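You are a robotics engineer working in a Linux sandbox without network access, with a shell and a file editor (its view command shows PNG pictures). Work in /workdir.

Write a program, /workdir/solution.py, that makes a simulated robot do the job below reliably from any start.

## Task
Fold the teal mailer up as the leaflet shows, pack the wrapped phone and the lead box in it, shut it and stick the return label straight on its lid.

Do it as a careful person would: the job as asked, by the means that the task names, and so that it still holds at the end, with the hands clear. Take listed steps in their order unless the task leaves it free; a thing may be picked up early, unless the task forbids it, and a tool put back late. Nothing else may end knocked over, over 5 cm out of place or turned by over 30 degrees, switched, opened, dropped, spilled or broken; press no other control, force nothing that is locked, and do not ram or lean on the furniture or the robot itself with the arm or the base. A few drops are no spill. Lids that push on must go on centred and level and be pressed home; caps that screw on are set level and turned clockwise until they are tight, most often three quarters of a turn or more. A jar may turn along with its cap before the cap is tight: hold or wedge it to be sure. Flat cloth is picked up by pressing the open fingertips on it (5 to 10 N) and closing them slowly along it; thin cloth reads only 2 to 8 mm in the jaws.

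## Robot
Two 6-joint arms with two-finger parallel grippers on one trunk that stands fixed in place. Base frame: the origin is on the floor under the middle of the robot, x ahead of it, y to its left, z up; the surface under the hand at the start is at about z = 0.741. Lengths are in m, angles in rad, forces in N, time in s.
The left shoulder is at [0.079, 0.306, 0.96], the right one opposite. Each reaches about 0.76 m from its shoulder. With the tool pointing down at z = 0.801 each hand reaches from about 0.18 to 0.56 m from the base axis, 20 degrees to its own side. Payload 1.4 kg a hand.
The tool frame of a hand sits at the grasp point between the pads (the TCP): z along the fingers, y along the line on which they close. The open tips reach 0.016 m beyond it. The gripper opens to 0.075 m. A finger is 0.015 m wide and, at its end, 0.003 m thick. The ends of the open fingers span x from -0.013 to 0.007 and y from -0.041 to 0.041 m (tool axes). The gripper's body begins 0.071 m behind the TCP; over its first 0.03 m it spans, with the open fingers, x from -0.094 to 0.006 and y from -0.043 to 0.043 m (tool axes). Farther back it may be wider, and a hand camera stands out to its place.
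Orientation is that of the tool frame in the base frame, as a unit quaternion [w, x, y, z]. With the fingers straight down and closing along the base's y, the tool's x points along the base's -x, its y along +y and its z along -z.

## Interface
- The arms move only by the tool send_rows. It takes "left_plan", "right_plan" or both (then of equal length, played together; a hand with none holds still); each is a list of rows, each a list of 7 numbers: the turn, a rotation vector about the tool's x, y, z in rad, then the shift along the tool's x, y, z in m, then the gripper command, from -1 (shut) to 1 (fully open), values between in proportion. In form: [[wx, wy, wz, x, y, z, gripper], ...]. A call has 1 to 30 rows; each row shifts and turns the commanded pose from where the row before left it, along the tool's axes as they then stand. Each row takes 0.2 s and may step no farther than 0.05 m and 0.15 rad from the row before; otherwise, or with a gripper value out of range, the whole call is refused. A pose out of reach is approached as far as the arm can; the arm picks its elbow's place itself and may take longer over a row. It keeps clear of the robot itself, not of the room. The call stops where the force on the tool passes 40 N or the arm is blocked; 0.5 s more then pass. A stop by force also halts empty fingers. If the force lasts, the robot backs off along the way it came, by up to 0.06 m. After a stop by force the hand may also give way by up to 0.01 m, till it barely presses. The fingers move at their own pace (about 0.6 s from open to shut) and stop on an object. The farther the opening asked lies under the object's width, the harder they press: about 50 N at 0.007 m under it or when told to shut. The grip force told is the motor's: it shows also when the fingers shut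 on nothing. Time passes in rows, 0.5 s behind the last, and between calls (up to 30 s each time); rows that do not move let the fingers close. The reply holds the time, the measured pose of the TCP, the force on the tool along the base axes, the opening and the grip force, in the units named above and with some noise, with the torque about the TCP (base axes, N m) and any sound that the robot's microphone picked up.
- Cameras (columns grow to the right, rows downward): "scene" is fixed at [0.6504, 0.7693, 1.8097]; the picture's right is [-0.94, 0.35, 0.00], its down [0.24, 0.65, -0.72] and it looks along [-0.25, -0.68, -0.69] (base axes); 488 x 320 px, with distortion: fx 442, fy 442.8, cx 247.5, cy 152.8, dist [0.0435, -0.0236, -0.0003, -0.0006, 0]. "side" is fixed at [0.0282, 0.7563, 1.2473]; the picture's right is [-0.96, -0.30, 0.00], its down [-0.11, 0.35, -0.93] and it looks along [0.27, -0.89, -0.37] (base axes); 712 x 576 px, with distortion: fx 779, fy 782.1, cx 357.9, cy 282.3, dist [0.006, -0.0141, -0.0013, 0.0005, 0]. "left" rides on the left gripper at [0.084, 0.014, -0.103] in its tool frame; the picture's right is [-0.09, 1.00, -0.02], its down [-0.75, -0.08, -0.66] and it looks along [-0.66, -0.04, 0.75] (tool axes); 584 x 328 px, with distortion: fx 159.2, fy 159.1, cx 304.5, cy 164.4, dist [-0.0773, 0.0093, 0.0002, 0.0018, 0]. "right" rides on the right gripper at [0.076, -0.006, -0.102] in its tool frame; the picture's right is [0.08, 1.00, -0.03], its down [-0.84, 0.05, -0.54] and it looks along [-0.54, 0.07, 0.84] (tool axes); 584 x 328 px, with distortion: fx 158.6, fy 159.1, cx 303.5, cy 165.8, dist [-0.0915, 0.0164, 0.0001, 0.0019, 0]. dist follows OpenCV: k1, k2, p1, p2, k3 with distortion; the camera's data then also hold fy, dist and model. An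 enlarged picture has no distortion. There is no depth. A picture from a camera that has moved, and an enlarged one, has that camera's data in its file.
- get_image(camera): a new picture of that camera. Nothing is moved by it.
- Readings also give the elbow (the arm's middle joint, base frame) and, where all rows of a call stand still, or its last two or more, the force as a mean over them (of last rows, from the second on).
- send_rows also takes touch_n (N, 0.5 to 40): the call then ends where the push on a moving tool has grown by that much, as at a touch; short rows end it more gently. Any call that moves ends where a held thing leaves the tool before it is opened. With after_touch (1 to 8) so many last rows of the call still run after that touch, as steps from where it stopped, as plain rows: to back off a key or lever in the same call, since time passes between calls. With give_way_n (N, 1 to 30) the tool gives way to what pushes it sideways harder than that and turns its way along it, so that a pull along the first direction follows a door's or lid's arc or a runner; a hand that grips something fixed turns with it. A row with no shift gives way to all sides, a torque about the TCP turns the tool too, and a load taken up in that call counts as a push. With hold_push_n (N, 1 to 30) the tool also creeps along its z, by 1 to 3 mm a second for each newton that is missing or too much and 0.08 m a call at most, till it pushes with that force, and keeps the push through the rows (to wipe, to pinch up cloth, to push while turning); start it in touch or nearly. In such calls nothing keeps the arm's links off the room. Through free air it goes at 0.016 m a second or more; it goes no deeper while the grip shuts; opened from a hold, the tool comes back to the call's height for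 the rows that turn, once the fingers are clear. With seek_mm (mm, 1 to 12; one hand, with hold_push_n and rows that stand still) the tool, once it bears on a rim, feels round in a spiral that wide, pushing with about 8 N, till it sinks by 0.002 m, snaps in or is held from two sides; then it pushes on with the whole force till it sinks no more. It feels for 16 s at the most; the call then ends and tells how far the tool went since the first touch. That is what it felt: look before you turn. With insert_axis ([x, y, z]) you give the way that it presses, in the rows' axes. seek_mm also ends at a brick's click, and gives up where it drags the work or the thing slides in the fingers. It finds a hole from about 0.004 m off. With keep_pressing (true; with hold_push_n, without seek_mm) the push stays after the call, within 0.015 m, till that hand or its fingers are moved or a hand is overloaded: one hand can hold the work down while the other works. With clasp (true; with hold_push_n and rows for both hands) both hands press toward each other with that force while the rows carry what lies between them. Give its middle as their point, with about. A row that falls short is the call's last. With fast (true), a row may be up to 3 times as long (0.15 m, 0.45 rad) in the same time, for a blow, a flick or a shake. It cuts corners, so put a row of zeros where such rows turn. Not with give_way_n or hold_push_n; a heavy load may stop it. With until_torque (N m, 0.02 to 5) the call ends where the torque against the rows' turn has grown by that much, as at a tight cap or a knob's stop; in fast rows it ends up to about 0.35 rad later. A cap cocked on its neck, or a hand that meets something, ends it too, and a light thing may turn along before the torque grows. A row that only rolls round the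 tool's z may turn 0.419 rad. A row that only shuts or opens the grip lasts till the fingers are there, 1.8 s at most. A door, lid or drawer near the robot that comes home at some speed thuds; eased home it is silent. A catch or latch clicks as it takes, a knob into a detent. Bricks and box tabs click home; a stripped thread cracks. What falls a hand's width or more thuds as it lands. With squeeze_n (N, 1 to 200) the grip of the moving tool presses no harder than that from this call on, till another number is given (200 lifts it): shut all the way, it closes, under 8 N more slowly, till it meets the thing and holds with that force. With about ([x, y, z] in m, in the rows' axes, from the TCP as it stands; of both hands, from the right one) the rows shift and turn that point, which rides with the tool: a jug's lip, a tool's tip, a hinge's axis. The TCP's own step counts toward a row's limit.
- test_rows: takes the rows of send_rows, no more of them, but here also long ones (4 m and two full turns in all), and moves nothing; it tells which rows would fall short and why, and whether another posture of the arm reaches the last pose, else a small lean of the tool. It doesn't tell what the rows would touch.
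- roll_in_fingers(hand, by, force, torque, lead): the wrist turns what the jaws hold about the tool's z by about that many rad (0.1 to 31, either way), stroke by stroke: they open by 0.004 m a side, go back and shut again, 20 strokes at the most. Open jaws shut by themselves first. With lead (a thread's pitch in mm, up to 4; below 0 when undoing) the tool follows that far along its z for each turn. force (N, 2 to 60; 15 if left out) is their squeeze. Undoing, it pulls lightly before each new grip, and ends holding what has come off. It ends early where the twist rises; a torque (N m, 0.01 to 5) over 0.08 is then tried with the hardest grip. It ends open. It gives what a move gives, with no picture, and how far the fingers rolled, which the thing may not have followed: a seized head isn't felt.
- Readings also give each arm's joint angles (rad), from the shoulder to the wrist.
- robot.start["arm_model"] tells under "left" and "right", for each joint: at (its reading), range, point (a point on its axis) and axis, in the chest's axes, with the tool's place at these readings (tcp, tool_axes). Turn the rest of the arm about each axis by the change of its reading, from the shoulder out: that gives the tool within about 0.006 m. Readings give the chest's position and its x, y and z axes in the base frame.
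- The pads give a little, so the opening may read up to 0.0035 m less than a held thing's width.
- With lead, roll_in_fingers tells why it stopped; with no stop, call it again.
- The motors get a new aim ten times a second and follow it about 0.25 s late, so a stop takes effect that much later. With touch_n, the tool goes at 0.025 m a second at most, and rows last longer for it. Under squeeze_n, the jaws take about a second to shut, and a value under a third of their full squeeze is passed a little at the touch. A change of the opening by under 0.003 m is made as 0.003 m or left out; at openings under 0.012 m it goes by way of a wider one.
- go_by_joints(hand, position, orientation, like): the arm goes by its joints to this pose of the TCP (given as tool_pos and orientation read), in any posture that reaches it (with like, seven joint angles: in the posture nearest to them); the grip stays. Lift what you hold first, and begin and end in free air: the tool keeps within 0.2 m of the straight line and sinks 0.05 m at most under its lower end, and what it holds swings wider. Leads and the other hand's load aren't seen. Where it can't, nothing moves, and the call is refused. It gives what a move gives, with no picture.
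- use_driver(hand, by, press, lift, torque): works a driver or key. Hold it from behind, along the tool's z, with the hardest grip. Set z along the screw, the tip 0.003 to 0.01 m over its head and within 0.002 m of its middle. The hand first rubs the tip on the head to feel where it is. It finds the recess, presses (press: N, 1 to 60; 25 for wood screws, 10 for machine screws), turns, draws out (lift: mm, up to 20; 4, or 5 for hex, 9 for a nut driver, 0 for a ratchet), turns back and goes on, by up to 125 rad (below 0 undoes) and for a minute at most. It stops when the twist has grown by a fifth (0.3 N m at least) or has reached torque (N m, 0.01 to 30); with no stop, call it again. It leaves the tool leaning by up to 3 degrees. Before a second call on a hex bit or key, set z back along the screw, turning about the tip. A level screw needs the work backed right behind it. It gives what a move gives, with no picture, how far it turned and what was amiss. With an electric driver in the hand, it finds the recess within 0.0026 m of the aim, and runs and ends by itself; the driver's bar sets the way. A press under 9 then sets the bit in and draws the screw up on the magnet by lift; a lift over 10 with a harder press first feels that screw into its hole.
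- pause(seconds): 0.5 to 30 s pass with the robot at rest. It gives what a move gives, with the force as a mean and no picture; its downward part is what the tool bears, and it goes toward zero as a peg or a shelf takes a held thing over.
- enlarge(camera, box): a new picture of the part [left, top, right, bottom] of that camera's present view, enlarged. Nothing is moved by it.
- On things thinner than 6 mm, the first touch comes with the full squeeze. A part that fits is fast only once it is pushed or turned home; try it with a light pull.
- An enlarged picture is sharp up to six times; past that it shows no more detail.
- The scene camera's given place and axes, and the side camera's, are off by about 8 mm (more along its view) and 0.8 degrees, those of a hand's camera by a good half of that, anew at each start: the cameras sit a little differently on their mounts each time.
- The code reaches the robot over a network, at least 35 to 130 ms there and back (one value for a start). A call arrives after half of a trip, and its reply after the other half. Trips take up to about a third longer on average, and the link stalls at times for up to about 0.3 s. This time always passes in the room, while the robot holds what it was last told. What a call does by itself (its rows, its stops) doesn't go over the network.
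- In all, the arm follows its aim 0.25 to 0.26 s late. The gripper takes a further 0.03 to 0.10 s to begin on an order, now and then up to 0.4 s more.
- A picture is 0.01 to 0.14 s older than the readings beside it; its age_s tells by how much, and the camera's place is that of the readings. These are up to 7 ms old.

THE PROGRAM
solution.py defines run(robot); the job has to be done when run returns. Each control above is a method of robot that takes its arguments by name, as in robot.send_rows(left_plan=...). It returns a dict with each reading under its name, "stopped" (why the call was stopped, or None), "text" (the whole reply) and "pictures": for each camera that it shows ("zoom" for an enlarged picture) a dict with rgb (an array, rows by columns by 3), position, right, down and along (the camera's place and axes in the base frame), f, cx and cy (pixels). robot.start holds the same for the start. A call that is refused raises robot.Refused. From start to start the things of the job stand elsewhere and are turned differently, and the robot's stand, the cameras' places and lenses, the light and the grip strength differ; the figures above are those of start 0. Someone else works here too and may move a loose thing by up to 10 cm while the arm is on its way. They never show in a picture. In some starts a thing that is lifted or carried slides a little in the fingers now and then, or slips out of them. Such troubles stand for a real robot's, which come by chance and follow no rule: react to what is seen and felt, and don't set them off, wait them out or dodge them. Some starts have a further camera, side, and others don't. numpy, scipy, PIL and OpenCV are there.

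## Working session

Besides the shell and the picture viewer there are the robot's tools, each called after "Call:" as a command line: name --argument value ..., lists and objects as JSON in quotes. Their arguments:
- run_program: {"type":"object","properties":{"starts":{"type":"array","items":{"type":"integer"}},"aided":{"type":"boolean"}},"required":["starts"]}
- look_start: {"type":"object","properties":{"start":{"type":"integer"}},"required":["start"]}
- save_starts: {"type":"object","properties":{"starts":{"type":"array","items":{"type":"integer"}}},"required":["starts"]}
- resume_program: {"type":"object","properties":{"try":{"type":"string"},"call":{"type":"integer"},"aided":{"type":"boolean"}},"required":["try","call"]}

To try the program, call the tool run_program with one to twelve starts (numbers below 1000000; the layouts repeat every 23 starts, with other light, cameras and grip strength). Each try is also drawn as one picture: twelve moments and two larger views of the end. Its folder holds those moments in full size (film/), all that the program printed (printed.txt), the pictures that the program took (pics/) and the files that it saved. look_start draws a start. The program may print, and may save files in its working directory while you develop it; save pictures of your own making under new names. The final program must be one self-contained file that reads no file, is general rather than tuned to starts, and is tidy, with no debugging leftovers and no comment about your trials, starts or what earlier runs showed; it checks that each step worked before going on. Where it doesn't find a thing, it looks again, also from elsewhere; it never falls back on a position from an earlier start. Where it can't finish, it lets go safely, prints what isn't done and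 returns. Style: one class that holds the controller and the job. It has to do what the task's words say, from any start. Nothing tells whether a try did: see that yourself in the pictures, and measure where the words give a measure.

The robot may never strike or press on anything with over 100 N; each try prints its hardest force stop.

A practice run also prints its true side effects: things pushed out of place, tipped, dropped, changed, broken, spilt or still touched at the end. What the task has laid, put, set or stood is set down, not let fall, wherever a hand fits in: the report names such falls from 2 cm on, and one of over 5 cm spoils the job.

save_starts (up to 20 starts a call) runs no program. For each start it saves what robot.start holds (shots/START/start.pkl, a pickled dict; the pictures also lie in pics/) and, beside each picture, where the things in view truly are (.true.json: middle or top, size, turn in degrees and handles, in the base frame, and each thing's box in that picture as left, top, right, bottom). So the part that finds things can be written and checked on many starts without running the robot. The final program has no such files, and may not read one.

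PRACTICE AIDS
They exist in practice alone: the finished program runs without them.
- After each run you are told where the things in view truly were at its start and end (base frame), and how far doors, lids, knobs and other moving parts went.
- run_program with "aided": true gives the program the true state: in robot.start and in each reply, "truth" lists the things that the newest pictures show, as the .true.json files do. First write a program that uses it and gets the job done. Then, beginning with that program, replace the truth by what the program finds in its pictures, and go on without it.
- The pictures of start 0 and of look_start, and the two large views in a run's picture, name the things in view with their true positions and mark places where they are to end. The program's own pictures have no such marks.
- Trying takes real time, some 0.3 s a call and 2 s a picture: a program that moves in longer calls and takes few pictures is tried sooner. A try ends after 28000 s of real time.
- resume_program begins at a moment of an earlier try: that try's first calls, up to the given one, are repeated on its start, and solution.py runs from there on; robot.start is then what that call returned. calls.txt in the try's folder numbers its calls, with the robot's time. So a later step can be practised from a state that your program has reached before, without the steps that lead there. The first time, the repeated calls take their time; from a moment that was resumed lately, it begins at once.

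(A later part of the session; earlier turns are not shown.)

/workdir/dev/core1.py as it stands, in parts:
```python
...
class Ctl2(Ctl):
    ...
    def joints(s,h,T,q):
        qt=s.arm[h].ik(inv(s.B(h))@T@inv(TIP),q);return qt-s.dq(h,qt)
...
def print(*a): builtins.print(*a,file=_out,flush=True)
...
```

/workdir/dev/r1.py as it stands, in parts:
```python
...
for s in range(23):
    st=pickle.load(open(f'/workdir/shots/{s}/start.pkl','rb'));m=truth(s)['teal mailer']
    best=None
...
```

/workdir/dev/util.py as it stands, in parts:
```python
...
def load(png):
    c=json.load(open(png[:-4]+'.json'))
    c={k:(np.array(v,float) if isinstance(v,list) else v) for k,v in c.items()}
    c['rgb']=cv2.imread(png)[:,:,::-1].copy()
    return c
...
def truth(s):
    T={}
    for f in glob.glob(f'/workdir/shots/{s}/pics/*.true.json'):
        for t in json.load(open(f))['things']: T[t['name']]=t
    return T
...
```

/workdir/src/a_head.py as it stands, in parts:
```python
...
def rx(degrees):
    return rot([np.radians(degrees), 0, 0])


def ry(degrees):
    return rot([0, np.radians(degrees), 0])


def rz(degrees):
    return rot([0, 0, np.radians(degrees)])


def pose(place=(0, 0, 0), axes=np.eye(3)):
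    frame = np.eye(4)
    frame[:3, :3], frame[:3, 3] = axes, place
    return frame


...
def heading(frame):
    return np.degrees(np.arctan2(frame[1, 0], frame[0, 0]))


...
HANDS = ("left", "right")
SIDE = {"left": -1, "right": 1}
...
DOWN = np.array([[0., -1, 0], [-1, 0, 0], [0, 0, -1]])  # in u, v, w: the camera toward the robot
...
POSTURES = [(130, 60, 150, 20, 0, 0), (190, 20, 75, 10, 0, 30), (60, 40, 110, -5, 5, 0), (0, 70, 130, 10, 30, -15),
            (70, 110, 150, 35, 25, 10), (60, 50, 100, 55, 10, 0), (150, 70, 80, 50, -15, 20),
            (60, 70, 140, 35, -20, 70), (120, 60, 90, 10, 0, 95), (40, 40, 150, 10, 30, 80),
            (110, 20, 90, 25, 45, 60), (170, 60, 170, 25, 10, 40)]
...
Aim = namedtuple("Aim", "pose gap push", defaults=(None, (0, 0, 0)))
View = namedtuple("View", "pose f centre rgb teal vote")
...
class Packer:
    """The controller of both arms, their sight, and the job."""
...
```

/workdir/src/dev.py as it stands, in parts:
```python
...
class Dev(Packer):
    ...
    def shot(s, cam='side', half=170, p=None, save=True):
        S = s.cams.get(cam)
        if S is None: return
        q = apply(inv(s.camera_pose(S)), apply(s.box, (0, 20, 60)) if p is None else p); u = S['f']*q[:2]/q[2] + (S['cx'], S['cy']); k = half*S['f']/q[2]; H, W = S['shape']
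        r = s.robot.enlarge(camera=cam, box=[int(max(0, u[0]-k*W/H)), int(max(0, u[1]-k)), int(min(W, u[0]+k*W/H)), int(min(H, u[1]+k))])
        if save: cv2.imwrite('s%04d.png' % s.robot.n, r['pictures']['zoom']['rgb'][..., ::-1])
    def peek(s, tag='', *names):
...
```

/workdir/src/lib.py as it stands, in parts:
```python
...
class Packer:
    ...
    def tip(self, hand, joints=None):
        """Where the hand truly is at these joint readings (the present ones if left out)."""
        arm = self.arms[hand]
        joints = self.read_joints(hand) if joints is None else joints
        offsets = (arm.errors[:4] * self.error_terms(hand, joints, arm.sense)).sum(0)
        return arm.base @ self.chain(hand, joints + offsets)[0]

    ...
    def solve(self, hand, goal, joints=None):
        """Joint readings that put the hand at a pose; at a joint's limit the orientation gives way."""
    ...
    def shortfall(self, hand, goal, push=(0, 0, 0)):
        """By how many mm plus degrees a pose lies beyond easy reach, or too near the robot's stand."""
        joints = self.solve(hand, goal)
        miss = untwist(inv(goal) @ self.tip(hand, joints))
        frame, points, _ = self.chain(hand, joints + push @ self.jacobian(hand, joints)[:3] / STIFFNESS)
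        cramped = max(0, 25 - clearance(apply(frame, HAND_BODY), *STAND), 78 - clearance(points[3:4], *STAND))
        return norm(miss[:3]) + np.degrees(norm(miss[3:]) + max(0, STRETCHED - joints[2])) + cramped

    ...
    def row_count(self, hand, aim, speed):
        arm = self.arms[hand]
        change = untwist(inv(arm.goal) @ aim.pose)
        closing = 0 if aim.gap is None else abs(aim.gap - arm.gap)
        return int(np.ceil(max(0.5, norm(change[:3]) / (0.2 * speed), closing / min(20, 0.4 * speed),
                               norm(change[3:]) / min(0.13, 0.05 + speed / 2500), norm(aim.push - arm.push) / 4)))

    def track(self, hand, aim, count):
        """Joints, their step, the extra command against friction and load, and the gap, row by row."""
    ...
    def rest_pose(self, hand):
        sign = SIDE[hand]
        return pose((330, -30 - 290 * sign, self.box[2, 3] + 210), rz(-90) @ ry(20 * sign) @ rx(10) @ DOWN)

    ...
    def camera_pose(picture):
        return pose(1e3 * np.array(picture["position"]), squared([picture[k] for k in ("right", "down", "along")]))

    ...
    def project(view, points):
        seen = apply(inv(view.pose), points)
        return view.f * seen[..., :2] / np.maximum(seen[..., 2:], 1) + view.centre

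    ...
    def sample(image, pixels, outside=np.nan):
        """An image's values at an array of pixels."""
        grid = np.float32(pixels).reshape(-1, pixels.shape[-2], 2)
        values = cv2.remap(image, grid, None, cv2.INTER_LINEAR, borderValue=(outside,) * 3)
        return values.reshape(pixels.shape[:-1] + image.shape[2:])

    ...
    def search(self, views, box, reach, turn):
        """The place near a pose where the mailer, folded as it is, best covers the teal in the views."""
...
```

```bash
cd /workdir; dev/S 111_start13 fold_front fail . 170 | grep -v watch | grep -E "over|bent|down|low=|lbe=[0-7]" | head -16; echo; dev/S 111_start3 ears fail . 170 | grep -v watch | sed -n 6,24p
```

```text
[286] over 148 l (53.9,33.3,15.0) miss (-1,-1,2) F (1,-2,0) gap 0.0 fw=88 bw=75 lbe=133
[292] over 148 l (58.1,-30.0,10.2) miss (0,-1,-2) F (2,3,-3) gap 0.0 fw=89 bw=74 lfe=152 lbe=76 rbe=-10
[319] over 148 r (56.9,34.6,16.0) miss (1,-1,-2) F (4,-3,2) gap 0.0 fw=88 bw=73 lfe=87 lbe=76 rbe=144
[326] over 148 r (58.3,-30.0,10.4) miss (2,1,-2) F (-0,2,-1) gap 0.0 fw=88 bw=65 lfe=87 lbe=76 rfe=149 rbe=82
[429] bent l (45.0,-10.5,57.6) miss (-1,-3,-2) F (-0,0,2) gap 55.2 
[438] down l (86.8,-9.1,10.9) miss (-4,-7,-7) F (-1,2,10) gap 2.1 
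[446] down l (87.7,-12.8,7.5) miss (-3,-11,-10) F (-1,5,11) gap 1.6 
[456] set 15.0 r (87.1,8.5,15.1) miss (-2,-1,0) F (2,-2,2) gap 19.8 fw=84 lfe=87 lbe=76 lwt=30 rfe=86 rbe=82
[465] down l (91.0,-14.3,12.3) miss (-0,-12,-6) F (1,-2,26) gap 1.4 
[473] down l (92.5,-14.7,11.4) miss (1,-13,-7) F (1,-2,27) gap 1.4 
[543]  (4,-2,0) yaw -0 fw=90 lbe=76 lwt=31 rfe=90 rbe=90
[543] bent l (44.9,-11.0,58.6) miss (-1,-3,-1) F (1,2,-1) gap 55.0 
[552]  (3,-2,0) yaw -0 fw=91 lbe=76 lwt=31 rfe=90 rbe=90
[552] down l (88.3,-3.9,17.7) miss (-3,-2,-0) F (-1,0,14) gap 2.1 
[560]  (3,-2,0) yaw -0 fw=92 lbe=76 lwt=31 rfe=90 rbe=90
[560] down l (86.9,-5.2,15.0) miss (-4,-3,-3) F (1,-0,18) gap 1.6 

[336] drawn r (90.2,18.1,19.8) miss (1,-1,-10) F (-4,5,1) gap 1.8 
[349] look 524 0.63 [438.  81.] -90.9 fw=83 bw=79
[351] look 317 0.74 [440.  81.] -90.8 fw=82(84) bw=80(80)
[353] look 284 0.66 [440.  81.] -90.8 fw=82(84) bw=80(80)
[353] TRIAL low
[358] set 5.0 r (89.2,8.7,4.7) miss (0,-0,-0) F (1,-1,3) gap 19.8 fw=83 bw=80 lfe=87 rfe=87 rbe=83
[370]  (4,0,0) yaw -0 fw=84 lfe=92 lbe=95 low=91 lwt=66 liw=28
[370] bent l (43.9,-5.1,62.7) miss (-2,3,3) F (-1,1,3) gap 55.0 
[379]  (4,0,0) yaw -0 fw=84 lfe=90 lbe=90 low=90 lwt=60 liw=119
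[379] down l (88.1,-11.0,11.8) miss (-3,-9,-6) F (-1,-0,13) gap 6.5 
[387]  (4,0,0) yaw -0 fw=84 lfe=90 lbe=90 low=90 lwt=61 liw=119
[387] down l (88.6,-12.7,9.9) miss (-2,-11,-8) F (-1,-1,16) gap 6.0 
[396] set 15.0 r (89.1,8.5,13.9) miss (0,-0,-1) F (0,1,-2) gap 20.3 fw=84 lfe=90 lbe=90 low=90 lwt=55 liw=116 rfe=87 rbe=83
[405]  (1,1,0) yaw -0 fw=85 lfe=90 lbe=90 low=90 lwt=62 liw=118
[405] down l (93.4,-14.3,13.1) miss (2,-12,-5) F (0,-5,27) gap 5.7 
[413]  (1,1,0) yaw -0 fw=86 lfe=90 lbe=90 low=90 lwt=62 liw=118
[413] down l (93.3,-15.2,12.2) miss (2,-13,-6) F (1,-4,30) gap 5.5 
[427] look 499 0.64 [441.  83.] -90.9 fw=82 bw=83
[429] look 283 0.69 [442.  82.] -90.8 fw=82(83) bw=82(83)
```

```bash
cd /workdir; for d in runs/094_* runs/096_* runs/111_*; do echo -n "${d##*/}: "; sed -n '/checkpoint fold_front/,/checkpoint ears/p' $d/out.txt | grep " over " | python3 -c "
import sys,re
for l in sys.stdin:
    h=re.search(r'over \d+ (.) \(([^)]*)\)',l);v=float(h[2].split(',')[1]);n=h[1]+('be' if v>0 else 'fe');m=re.search(n+r'=(\d+)',l);b=re.search(r'bw=(\d+)',l)
    print(n+'='+(m[1] if m else '?')+('/'+b[1] if b and v>0 else ''),end=' ')
print()"; done | grep = | paste - - | cut -c1-200; dev/S 111_start13 fold_front ears . 170 | grep -v watch | sed -n 3,9p;  dev/S 111_start0 fold_front ears . 170 | grep -v watch | sed -n 3,9p
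```

```text
094_start1: lbe=140/74 lfe=153 rbe=149/71 rfe=147 	094_start10: lbe=148/75 lfe=153 rbe=149/73 rfe=150 
094_start12: lbe=151/76 lfe=149 rbe=144/71 rfe=145 	094_start19: lbe=142/75 lfe=154 rbe=150/72 rfe=146 
094_start20: lbe=145/77 lfe=152 rbe=149/74 rfe=147 	094_start8: lbe=155/72 lfe=147 rbe=144/70 rfe=153 
096_start11: lbe=150/73 lfe=154 rbe=148/72 rfe=151 	096_start15: lbe=146/75 lfe=154 rbe=143/74 rfe=149 
096_start16: lbe=148/78 lfe=151 rbe=147/73 rfe=148 	096_start17: lbe=148/75 lfe=150 rbe=146/73 rfe=150 
096_start18: lbe=153/76 lfe=149 rbe=148/72 rfe=150 	096_start2: lbe=150/76 lfe=150 rbe=148/73 rfe=150 
096_start22: lbe=148/75 lfe=151 rbe=147/73 rfe=152 	096_start6: lbe=148/75 lfe=151 rbe=148/73 rfe=147 
096_start8: lbe=150/74 lfe=146 rbe=148/72 rfe=145 	111_start0: lbe=134/64 lfe=156 rbe=152/69 rfe=148 
111_start13: lbe=133/75 lfe=152 rbe=144/73 rfe=149 	111_start14: lbe=154/69 lfe=149 rbe=152/69 rfe=149 
111_start15: lbe=147/78 lfe=152 rbe=149/73 rfe=148 	111_start18: lbe=143/53 lfe=151 rbe=152/68 rfe=150 
111_start19: lbe=142/77 lfe=151 rbe=152/73 rfe=145 	111_start3: lbe=148/76 lfe=152 rbe=144/71 rfe=152 
111_start4: lbe=150/73 lfe=149 rbe=148/72 rfe=149 	111_start5: lbe=147/78 lfe=149 rbe=146/74 rfe=148 
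111_start7: lbe=152/74 lfe=150 rbe=146/71 rfe=150 	111_start9: lbe=148/75 lfe=153 rbe=145/73 rfe=151 
[268] look 280 0.69 [432.  78.] -90.7 err [3. 6.] 0.3 fw=82(83) bw=82(80)
[272] look 319 0.79 [433.  78.] -91.1 err [3. 6.] -0.1 fw=87(88) bw=80(79)
[281] look 323 0.80 [432.  76.] -91.2 err [2. 4.] -0.2 fw=87(88) bw=85(84)
[286] over 148 l (53.9,33.3,15.0) miss (-1,-1,2) F (1,-2,0) gap 0.0 fw=88 bw=75 lbe=133
[292] over 148 l (58.1,-30.0,10.2) miss (0,-1,-2) F (2,3,-3) gap 0.0 fw=89 bw=74 lfe=152 lbe=76 rbe=-10
[303] look 456 0.57 [434.  68.] -92.7 fw=82 bw=73 lfe=84(87) lbe=80(76)
[305] look 310 0.78 [434.  67.] -92.9 fw=83(83) bw=73(74)
[293] look 275 0.68 [426.  61.] -89.8 fw=80(81) bw=81(80)
[297] look 312 0.77 [424.  60.] -90.9 fw=87(89) bw=80(80)
[306] look 315 0.78 [423.  59.] -91.4 fw=88(89) bw=83(83)
[312] over 148 l (55.7,31.4,8.5) miss (1,-4,-5) F (1,-3,2) gap 0.0 fw=89 bw=64 lbe=134 lW=-2
[318] over 148 l (58.9,-30.6,7.5) miss (1,-1,-5) F (1,2,-2) gap 0.0 fw=89 bw=62 lfe=156 lbe=78
[329] look 627 0.76 [426.  58.] -91.5 fw=80 bw=61 lfe=85(89) lbe=76(78)
[331] look 276 0.69 [426.  57.] -91.5 fw=80(82) bw=62(62)
```

```bash
cd /workdir; for s in 18 19; do dev/S 111_start$s ears fail "bent|down|low=[0-9]* lwt|STOP" 150 | sed 's/(-\?[0-9],-\?[0-9],-\?[0-9]) yaw -\?[0-9] //' | sed -n '1p;13,24p'; done; dev/S 111_start9 ears fail "STOP" 250;  dev/S 111_start9 ears fail "set" 150 | tail -2; dev/S 111_start18 ears fail "STOP" 250; dev/S 111_start15 wings fail . 230
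```

```text
# 111_start18
[467] bent l (42.7,-9.9,56.2) miss (-3,-2,-3) F (0,3,-1) gap 54.7 
[476]  fw=86 low=90 lwt=69 liw=111
[476] down l (89.1,-10.8,4.4) miss (-2,-9,-14) F (-2,3,9) gap 6.5 
[484]  fw=86 low=90 lwt=68 liw=112
[484] down l (90.0,-13.3,1.9) miss (-1,-11,-16) F (-1,4,11) gap 6.1 
[493] set 15.0 r (88.7,9.3,14.7) miss (-0,0,-0) F (0,-0,-2) gap 19.8 fw=84 lfe=90 lbe=90 low=90 lwt=60 liw=112 rfe=87 rbe=88
[502]  fw=86 low=90 lwt=60 liw=120 rfe=91
[502] down l (92.8,-8.5,10.6) miss (2,-7,-7) F (-1,-0,21) gap 6.1 
[510]  fw=86 low=90 lwt=60 liw=120 rfe=91
[510] down l (93.9,-11.6,4.9) miss (3,-10,-13) F (-0,2,23) gap 5.8 
[552] bent l (43.0,-9.6,57.2) miss (-3,-1,-3) F (1,2,-2) gap 55.1 
[561]  fw=86 low=90 lwt=62 liw=118 rfe=91
# 111_start19
[512]  fw=85 low=90 lwt=39 rfe=88
[512] bent l (43.8,-9.6,59.9) miss (-3,-2,0) F (2,3,-1) gap 54.5 
[521]  fw=85 low=90 lwt=67 liw=113 rfe=88
[521] down l (88.4,-14.3,4.3) miss (-3,-12,-14) F (-2,4,9) gap 6.3 
[529]  fw=85 low=90 lwt=67 liw=113 rfe=88
[529] down l (87.2,-15.3,3.3) miss (-4,-13,-15) F (-1,4,10) gap 5.9 
[537] set 15.0 r (89.4,6.2,12.3) miss (0,-3,-3) F (0,0,-1) gap 19.8 fw=84 lfe=89 lbe=90 low=90 lwt=61 liw=109 rfe=83 rbe=88
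[546]  fw=84 low=90 lwt=62 liw=117 rfe=89
[546] down l (92.0,-10.8,11.0) miss (1,-9,-7) F (0,-0,22) gap 6.3 
[554]  fw=84 low=90 lwt=63 liw=117 rfe=89
[554] down l (92.8,-12.5,6.5) miss (2,-11,-11) F (-3,2,21) gap 5.6 
[636]  fw=85 low=90 lwt=37 rfe=86
# 111_start9
  !! call 530 t826 ['right_plan'] STOP stopped in row 4 (right hand): the force on the tool passed its limit at 40 N (the readings are from after the stop)
[518] set 13.6 r (87.9,9.1,14.4) miss (-1,0,1) F (-1,1,-4) gap 20.3 fw=81 bw=84 lwt=36 liw=71 rfe=87 rbe=84
[528] set 16.0 r (88.8,6.1,15.3) miss (-0,-3,-1) F (-4,3,-1) gap 20.5 fw=81 bw=84 lwt=36 liw=71 rfe=87 rbe=84
# 111_start18
  !! call 673 t937 ['right_plan'] STOP stopped in row 4 (right hand): the force on the tool passed its limit at 40 N (the readings are from after the stop)
# 111_start15
[632] look 293 0.68 [454.  71.] -86.4 fw=88 bw=90(91)
[632] watch 2
[640]  (3,3,0) yaw -1 bw=89 tf=91
[640] 100 l (10.9,57.1,163.8) miss (-4,-1,-1) F (1,-1,9) gap 1.4 
[646] look 568 0.66 [458.  71.] -86.4 fw=88 bw=90 l=3 tf=50
[654] look 319 0.74 [457.  70.] -86.5 fw=88 bw=90(91)
[654] watch 1
  !! call 655 t1010 ['right_plan'] STOP the right forearm leant on something, up to 13 N stopped in row 13 (right hand): the arm was blocked (forearm on something outside)
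[655] FAILED RuntimeError('force stop') [('lid', 1861), ('insist', 1788), ('shut_lid', 1623), ('move', 415), ('move_both', 1947), ('move_both', 425), ('send', 486), ('call', 411), ('g', 1919)]
```

```bash
cd /workdir; python3 - <<'E'
import json,glob
names=set();rows=[]
for s in range(23):
    T={}
    for f in glob.glob(f'shots/{s}/pics/*.true.json'):
        d=json.load(open(f))
        for t in (d if isinstance(d,list) else d.get('things',d.get('truth'))): T[t['name']]=t
    names|={n for n in T if 'teal' not in n}
    g=lambda n:'%4.0f %4.0f %4.0f'%(T[n]['centre'][0]*1e3,T[n]['centre'][1]*1e3,T[n]['yaw']) if n in T else '-'
    if s==0: print({n:(T[n].get('size'),T[n]['centre'][2],T[n].get('tilt')) for n in T if 'leaflet' in n or 'rack' in n})
    rows.append('%2d box %s | leaf %s | feed %s'%(s,g('teal mailer'),g('mailer leaflet'),g('label feeder'))+''.join(' | '+g(n) for n in sorted(T) if 'rack' in n))
print(names);print('\n'.join(sorted(rows,key=lambda r:r.split('leaf')[1])))
E
```

```text
{}
{'blue small plug', 'green wide plug', 'green small plug', 'return label', 'label feeder', 'lead box', 'wrapped phone', 'blue wide plug'}
 0 box  268 -105  -62 | leaf - | feed  396 -421 -117
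15 box  271 -124  -86 | leaf - | feed  414 -395 -110
16 box  328 -124  -95 | leaf - | feed  493 -383  -75
 2 box  339  -69  -99 | leaf - | feed  508 -383 -109
18 box  338 -105  -84 | leaf - | feed  526 -370  -86
 5 box  491   44 -100 | leaf - | feed  593 -275 -119
 1 box  420  -58  -49 | leaf - | feed -
 3 box  320  -77  -74 | leaf - | feed -
 4 box  435  -17 -128 | leaf - | feed -
 6 box  282   -2  -67 | leaf - | feed -
 7 box  333    9 -100 | leaf - | feed -
 8 box  427   56  -88 | leaf - | feed -
 9 box  280  -35 -114 | leaf - | feed -
10 box  239  -46 -109 | leaf - | feed -
11 box  351   54 -125 | leaf - | feed -
12 box  407 -170 -101 | leaf - | feed -
13 box  369  -85  -91 | leaf - | feed -
14 box  360  -40 -100 | leaf - | feed -
17 box  326 -106 -107 | leaf - | feed -
19 box  451  -35 -102 | leaf - | feed -
20 box  253  -22  -91 | leaf - | feed -
21 box  448  -14  -89 | leaf - | feed -
22 box  314 -139  -79 | leaf - | feed -
```

```bash
cd /workdir; ls runs/111_start15/film | tail -4; python3 -c "
import cv2
i=cv2.imread('runs/111_start15/film.png');print(i.shape);h=i.shape[0];cv2.imwrite('view/a.png',cv2.resize(i[int(h*.55):],None,fx=.8,fy=.8,interpolation=cv2.INTER_AREA))"
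```

```text
08_655s.png
09_767s.png
10_898s.png
11_1011s.png
(1000, 1280, 3)
```

View /workdir/view/a.png

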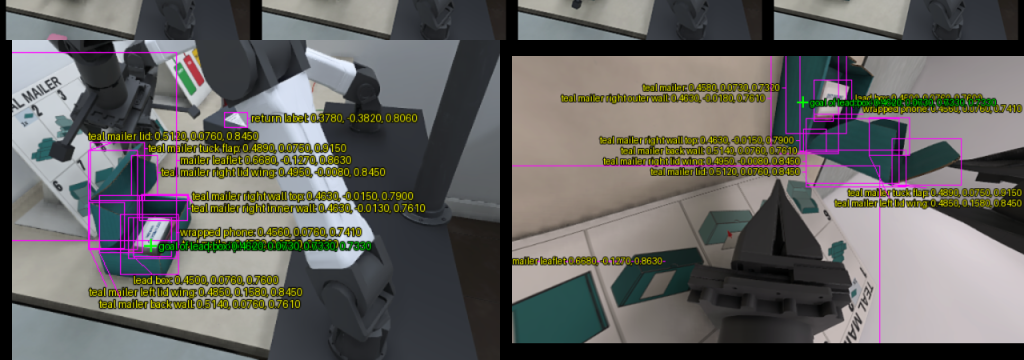

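```bash
cd /workdir; dev/T <<'E'
r=[]
for s in (10,20,0,15,9,6):
    d=pickle.load(open(f'/workdir/shots/{s}/start.pkl','rb'))
    T={}
    for f in glob.glob(f'/workdir/shots/{s}/pics/*.true.json'):
        e=json.load(open(f))
        for t in (e if isinstance(e,list) else e.get('things',e.get('truth'))): T[t['name']]=t
    z=T['teal mailer']['centre'][2]*1e3
    c=d['pictures']['scene'];v=View(Packer.camera_pose(c),c['f'],np.array([c['cx'],c['cy']]),np.float32(c['rgb']),None,None)
    Y,X=np.meshgrid(np.arange(350,-450,-2.),np.arange(800,300,-2.));g=np.dstack([X,Y,np.full(X.shape,z)])
    im=np.uint8(np.clip(1.2*Packer.sample(v.rgb,Packer.project(v,g),0),0,255))[...,::-1].copy()
    for x in (500,600,700): cv2.line(im,(0,(800-x)//2),(400,(800-x)//2),(0,0,255),1)
    for y in (200,0,-200): cv2.line(im,((350-y)//2,0),((350-y)//2,250),(0,255,0) if y==0 else (0,0,255),1)
    cv2.putText(im,str(s),(4,240),0,.6,(0,255,255),2);r.append(im)
cv2.imwrite('/workdir/view/a.png',np.vstack([np.hstack(r[:3]),np.hstack(r[3:])]))
E
```

```text
(no output)
```

View /workdir/view/a.png

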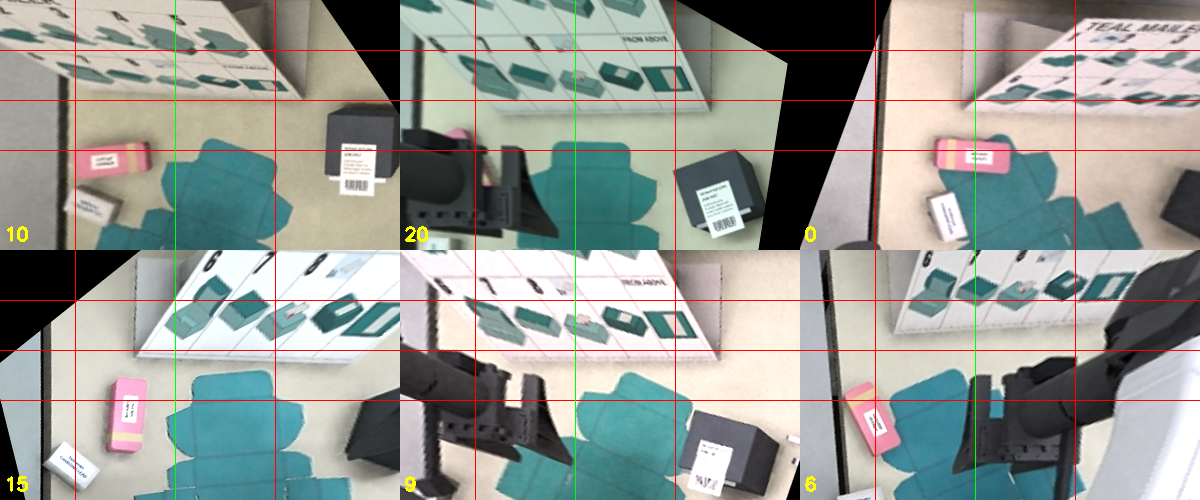

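```bash
cd /workdir; tail -4 runs/111_start21/calls.txt; dev/T <<'E'
j=job('111_start21','fail');j.__class__=Dry;print(j.box[:3,3],heading(j.box))
for hand in HANDS:
  for ax,ay in product((320,420),(-80,j.box[1,3],30)):
    a=j.arms[hand];a.errors=a.errors*0;a.goal=j.rest_pose(hand);a.joints=j.solve(hand,a.goal);sign=SIDE[hand];out_=[]
    anchor=np.array([ax,np.clip(ay,-80,30),741])
    for k,(u,v,w,out,back,roll) in enumerate(POSTURES):
        goal=pose(anchor+(v,-sign*u,w),rz(-90)@ry(sign*out)@rx(back)@rz(sign*roll)@DOWN)
        goal=min((pose((-n,0,0))@goal for n in range(0,121,20)),key=lambda f:max(8,j.shortfall(hand,f)))
        s=j.shortfall(hand,goal)
        try: Packer.track(j,hand,Aim(goal,0),j.row_count(hand,Aim(goal,0),200));e=norm((j.tip(hand,a.joints)-goal)[:3,3])
        except Unfinished: e=99;out_.append(a.joints.round(2).tolist());a.goal=goal;a.joints=j.solve(hand,goal)
        if s>8 or e>5: out_.append((k,round(s),round(e),round(goal[0,3])))
    print(hand,ax,round(ay),out_)
E
```

```text
41 45.6 s enlarge
42 47.6 s send_rows
43 47.6 s enlarge
44 48.8 s pause
[447.5 -35.  741. ] -87.14285714285714
left 320 -80 []
left 320 -35 []
left 320 30 []
left 420 -80 []
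left 420 -35 []
left 420 30 []
right 320 -80 []
right 320 -35 []
right 320 30 []
right 420 -80 []
right 420 -35 [[0.04, 1.41, 0.38, 1.49, 0.92, -0.24], (6, 6, 99, 490)]
right 420 30 []
```

```bash
cd /workdir/src; wc -l *.py; cat a_head.py
```

```text
   303 a_head.py
   303 b_ctl.py
    18 build.py
   305 c_see.py
   190 d_things.py
   114 dev.py
   540 e_fold.py
   138 f_label.py
    82 g_job.py
  1894 lib.py
   109 off.py
     7 rep.py
    11 tfind.py
    14 tlook.py
    14 tmp0.py
    33 x_exp.py
  4075 total
"""Fold the teal mailer, pack it, shut it and stick the return label on its lid.

Lengths are in mm and angles in degrees, except joint angles and rotation vectors (rad).
The mailer's frame lies in the middle of its base: u to the right, v toward the lid, w up.
A hand's pose is that of the point between its fingertips.
"""
import re
from collections import namedtuple
from itertools import product
from types import SimpleNamespace

import cv2
import numpy as np
from numpy.linalg import inv, norm
from scipy.optimize import least_squares
from scipy.spatial.transform import Rotation

# ---------------------------------------------------------------- geometry


def sin(degrees):
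    return np.sin(np.radians(degrees))


def cos(degrees):
    return np.cos(np.radians(degrees))


def rot(vector):
    return cv2.Rodrigues(np.array(vector, float))[0]


def log(matrix):
    return Rotation.from_matrix(matrix).as_rotvec()


def rx(degrees):
    return rot([np.radians(degrees), 0, 0])


def ry(degrees):
    return rot([0, np.radians(degrees), 0])


def rz(degrees):
    return rot([0, 0, np.radians(degrees)])


def pose(place=(0, 0, 0), axes=np.eye(3)):
    frame = np.eye(4)
    frame[:3, :3], frame[:3, 3] = axes, place
    return frame


def twist(six):
    return pose(six[:3], rot(six[3:6]))


def untwist(frame):
    return np.r_[frame[:3, 3], log(frame[:3, :3])]


def apply(frame, points):
    return np.asarray(points, float) @ frame[:3, :3].T + frame[:3, 3]


def squared(axes):
    """The rotation nearest to three rounded axes."""
    left, _, right = np.linalg.svd(np.array(axes, float).T)
    return left @ right


def heading(frame):
    return np.degrees(np.arctan2(frame[1, 0], frame[0, 0]))


def wrap(degrees, period=360):
    return (degrees + period / 2) % period - period / 2


def distance(first, second):
    """How far two poses on the table lie apart; a degree counts as 3 mm."""
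    return max(norm((first - second)[:2, 3]), 3 * abs(heading(inv(first) @ second)))


def blend(first, second, share):
    turn = log(first[:3, :3].T @ second[:3, :3])
    return pose(first[:3, 3] + share * (second - first)[:3, 3], first[:3, :3] @ rot(share * turn))


def raised(frame, height):
    return pose((0, 0, height)) @ frame


def lattice(low, high, spacing):
    return np.array(list(product(*[np.linspace(a, b, 1 + int(np.ceil((b - a) / spacing))) for a, b in zip(low, high)])))


def clearance(points, top, size):
    """How far points stay from a cuboid that is given by the pose of its top; below 0 inside it."""
    beyond = abs(apply(inv(top), points) + (0, 0, size[2] / 2)) - np.divide(size, 2)
    return (norm(np.maximum(beyond, 0), axis=1) + np.minimum(beyond.max(1), 0)).min()


def footprint(top, size):
    return apply(top, lattice((-size[0] / 2, -size[1] / 2, -size[2]), (size[0] / 2, size[1] / 2, -size[2]), 15))


# ---------------------------------------------------------------- the robot

HANDS = ("left", "right")
SIDE = {"left": -1, "right": 1}
OTHER = {"left": "right", "right": "left"}
JOINTS = [0, 1, 3, 4, 5, 6]
TIP = pose((0, 0, 16))
WRIST = (-44, 0, -182)
OPEN = 75
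STAND = pose((0, 0, 850)), (286, 720, 850)  # the top and the size of what the arms stand on
STRETCHED = 0.55  # the elbow's angle where the arm is all but straight
DOWN = np.array([[0., -1, 0], [-1, 0, 0], [0, 0, -1]])  # in u, v, w: the camera toward the robot
STIFFNESS = np.array([80, 80, 80, 10, 10, 10]) * 1e3  # N mm / rad
DEAD_BAND = np.array([7, 19, 13, 12, 14, 13]) * 1e-3  # rad by which friction holds a joint back
LAG = np.array([0, 0, 0, 0.45, 0.45, 0.45])  # rows by which the wrist trails the other joints
LINK_MASS = np.array([1.47, 0.98, 0.47, 0.4, 0.6])
# Usual size of an arm's errors: joint zeros, sag per N m, gear scale, backlash, camera mount.
ERROR_SIZE = np.array([[0.03] * 6, [0.003] * 3 + [0.02] * 3, [0.008] * 6, [0.002] * 6,
                       [4] * 3 + [0.008] * 3])

# Where a hand looks at the blank from to learn these errors: u, v, w, lean out, lean back, roll.
POSTURES = [(130, 60, 150, 20, 0, 0), (190, 20, 75, 10, 0, 30), (60, 40, 110, -5, 5, 0), (0, 70, 130, 10, 30, -15),
            (70, 110, 150, 35, 25, 10), (60, 50, 100, 55, 10, 0), (150, 70, 80, 50, -15, 20),
            (60, 70, 140, 35, -20, 70), (120, 60, 90, 10, 0, 95), (40, 40, 150, 10, 30, 80),
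            (110, 20, 90, 25, 45, 60), (170, 60, 170, 25, 10, 40)]

FINGER = [(0, -6, 2.3), (-14, -18, 4.5), (-28, -30, 6.7), (-47, -47, 14), (-61, -70, 20), (-70, -98, 24)]  # z, x, thickness
FINGER = np.array([(x, y, z) for z in np.arange(0, -71, -3.5)
                   for edge, thick in [[np.interp(-z, -np.array(FINGER)[:, 0], np.array(FINGER)[:, k]) for k in (1, 2)]]
                   for x in np.linspace(edge, 6, 2 - int(edge / 10)) for y in (0, thick)])
HAND_BODY = np.vstack([lattice((-98, -41, -108), (6, 41, -86), 25), lattice((-70, -26, -210), (-18, 26, -130), 26),
                       lattice((70, -25, -150), (103, 25, -112), 40)])

Aim = namedtuple("Aim", "pose gap push", defaults=(None, (0, 0, 0)))
View = namedtuple("View", "pose f centre rgb teal vote")

# ---------------------------------------------------------------- the mailer

CARD = 0.75  # half the card's thickness
Panel = namedtuple("Panel", "parent hinge outward outline")


def cut_blank():
    """The panels of the flat blank, parents first."""
    def across(half):
        return half + [(-u, v) for u, v in half[::-1]]

    def along(half):
        return half + [(u, -v) for u, v in half[::-1]]

    ear = [(88.5, 58.5), (135.8, 58.5), (140, 62.6), (140, 96.5), (114.8, 110.5), (88.5, 112.2)]
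    wing = [(82.5, 116.6), (91, 117.7), (99.3, 121.5), (107.5, 128.1), (115.7, 136.9), (124, 148.6),
            (132.3, 162.6), (132.3, 201.3), (82.5, 219.3)]
    front = [(88.5, -56), (88.5, -113.6), (10.5, -113.6), (9, -108.5), (5.2, -104.5), (1, -103.2)]
    tuck = [(78.3, 224), (78.3, 255), (76.8, 263.3), (72.6, 270.1), (65.7, 274.7), (57.5, 276.3)]
    panels = {
        "base": Panel(None, (0, 0), (0, 0), across([(90.8, -56), (90.8, 56)])),
        "front wall": Panel("base", (0, -56), (0, -1), across(front)),
        "back wall": Panel("base", (0, 56), (0, 1), across([(88.5, 56), (88.5, 114)])),
        "lid": Panel("back wall", (0, 114), (0, 1), across([(82.5, 114), (82.5, 224)])),
        "tuck flap": Panel("lid", (0, 224), (0, 1), across(tuck))}
    for side, sign in SIDE.items():
        for name, parent, outline in (
                ("front ear", "front wall", [(u, -v) for u, v in ear]),
                ("back ear", "back wall", ear),
                ("lid wing", "lid", wing),
                ("outer wall", "base", along([(90.8, 56.7), (148.7, 56.7)])),
                ("wall top", side + " outer wall", along([(148.7, 53.8), (153.6, 53.8)])),
                ("inner wall", side + " wall top", along([(153.6, 53.5), (209.4, 50.5)]))):
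            outline = [(sign * u, v) for u, v in outline]
            panels[f"{side} {name}"] = Panel(parent, outline[0], (sign, 0), outline)
    return panels


PANELS = cut_blank()
NAMES = list(PANELS)


def panel_frames(folds):
    """For each panel, the motion that takes it from the flat blank to where the folds put it."""
    frames = {None: np.eye(4)}
    for name, panel in PANELS.items():
        turn = rot(np.radians(folds.get(name, 0)) * np.array([panel.outward[1], -panel.outward[0], 0]))
        hinge = np.array([*panel.hinge, 0])
        frames[name] = frames[panel.parent] @ pose(hinge - turn @ hinge, turn)
    return np.array([frames[name] for name in NAMES])


def hangs_on(name, other):
    return name is not None and (name == other or hangs_on(PANELS[name].parent, other))


def draw_blank():
    chart = np.full((1200, 1200), 255, np.uint8)
    for index, panel in enumerate(PANELS.values()):
        cv2.fillPoly(chart, [np.int32(np.round(np.array(panel.outline) * 2 + 600))], index)
    return chart


CHART = draw_blank()
CARRIES = np.array([[hangs_on(name, other) for name in NAMES] for other in NAMES])


def panel_at(points):
    """The index of the panel at points of the flat blank, 255 beside it."""
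    cell = np.clip(points[..., :2] * 2 + 600.5, 0, 1199).astype(int)
    return CHART[cell[..., 1], cell[..., 0]]


def sample_edges(spacing=5):
    """Points on the panels' outlines: place, tangent, outward normal, panel, hinge (0 if cut)."""
    rows = []
    for index, panel in enumerate(PANELS.values()):
        corners = np.c_[panel.outline, np.zeros(len(panel.outline))]
        sense = np.sign(cv2.contourArea(np.float32(panel.outline), True))
        for start, end in zip(corners, np.roll(corners, -1, 0)):
            count = int(norm(end - start) / spacing)
            for k in range(count):
                place = start + (end - start) * (k + 0.5) / count
                tangent = (end - start) / norm(end - start)
                outward = sense * np.cross(tangent, [0, 0, 1])
                beyond = int(panel_at(place + outward))
                rows.append((place, tangent, outward, index, 0 if beyond == 255 else max(index, beyond)))
    return SimpleNamespace(**dict(zip(("place", "tangent", "outward", "panel", "hinge"),
                                      map(np.array, zip(*rows)))))


EDGES = sample_edges()


# ---------------------------------------------------------------- the loose things


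def closing(image, size):
    return cv2.morphologyEx(image, cv2.MORPH_CLOSE, cv2.getStructuringElement(cv2.MORPH_ELLIPSE, (size, size)))


def pink(rgb):
    redness = (rgb[..., 0] - rgb[..., 1]) / (rgb[..., 0] + rgb[..., 1] + 60)
    redness -= np.median(np.r_[0, redness[(rgb.min(2) > 60) & (abs(redness) < 0.1)]])
    return closing(np.uint8(redness > 0.6 * np.median(np.r_[0.15, redness[redness > 0.1]])), 25)


def printed(rgb):
    """Where there is print with something pale all round it."""
    paper = closing(rgb, 13) + 10
    level = paper[..., :2].min(2)
    even = cv2.erode(level, np.ones((7, 7))) > 0.8 * cv2.dilate(level, np.ones((7, 7)))
    pale = (level > 70) & (level > 0.72 * paper[..., :2].max(2))
    return closing(np.uint8(even & pale & (rgb[..., 0] + 10 < 0.92 * paper[..., 0])), 7)


def white(rgb):
    """Where it is paler than anything nearby, print aside, and something dark is not far."""
    level = closing(rgb.min(2), 21)
    palest, darkest = cv2.dilate(level, np.ones((41, 41))), cv2.erode(level, np.ones((81, 81)))
    return cv2.morphologyEx(np.uint8((level > 0.8 * palest) & (level > 1.7 * darkest + 10)), cv2.MORPH_OPEN,
                            cv2.getStructuringElement(cv2.MORPH_ELLIPSE, (17, 17)))


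# A thing is known by a mark on its top: a test for the mark's pixels, and the mark's length and width.
Thing = namedtuple("Thing", "name size mark mark_size squeeze")
PHONE = Thing("wrapped phone", (138, 58, 17), pink, (141, 64), 20)
LEAD_BOX = Thing("lead box", (85, 45, 20), printed, (58, 17), 8)
LABEL = Thing("return label", (90, 60, 75), white, (88, 58), 15)
LOW_CARRY, HIGH_CARRY = 35, 80  # how high a thing is carried: over the other one, over the mailer's walls
LABEL_SEAT = pose((20, 0, 57))  # on the shut mailer
# Where a hand looks for things from: x, y to its own side, height over their tops, lean out, lean back, roll.
LOOKOUTS = [(320, 170, 150, -25, 0, 90), (410, 250, 180, -25, 10, 105), (290, 350, 190, -5, 10, 105),
            (400, 290, 190, -10, 20, 45), (460, 300, 150, -25, 0, 75), (340, 270, 155, 10, 12, 0),
            (310, 140, 180, 20, -5, -90), (450, 130, 190, 10, 10, -90)]


class Unfinished(Exception):
    """A step of the job could not be done."""


class Disturbed(Exception):
    """The mailer was moved while a hand was on its way to it."""


class Packer:
    """The controller of both arms, their sight, and the job."""

    def __init__(self, robot):
        self.robot = robot
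        self.reply = robot.start
        self.clicks = 0
        self.arms = {}
        for hand in HANDS:
            self.set_up_arm(hand)
        self.box = pose((360, -40, 741), rz(-90))
        self.folds = dict.fromkeys(NAMES, 0.0)
        self.places = {}
```

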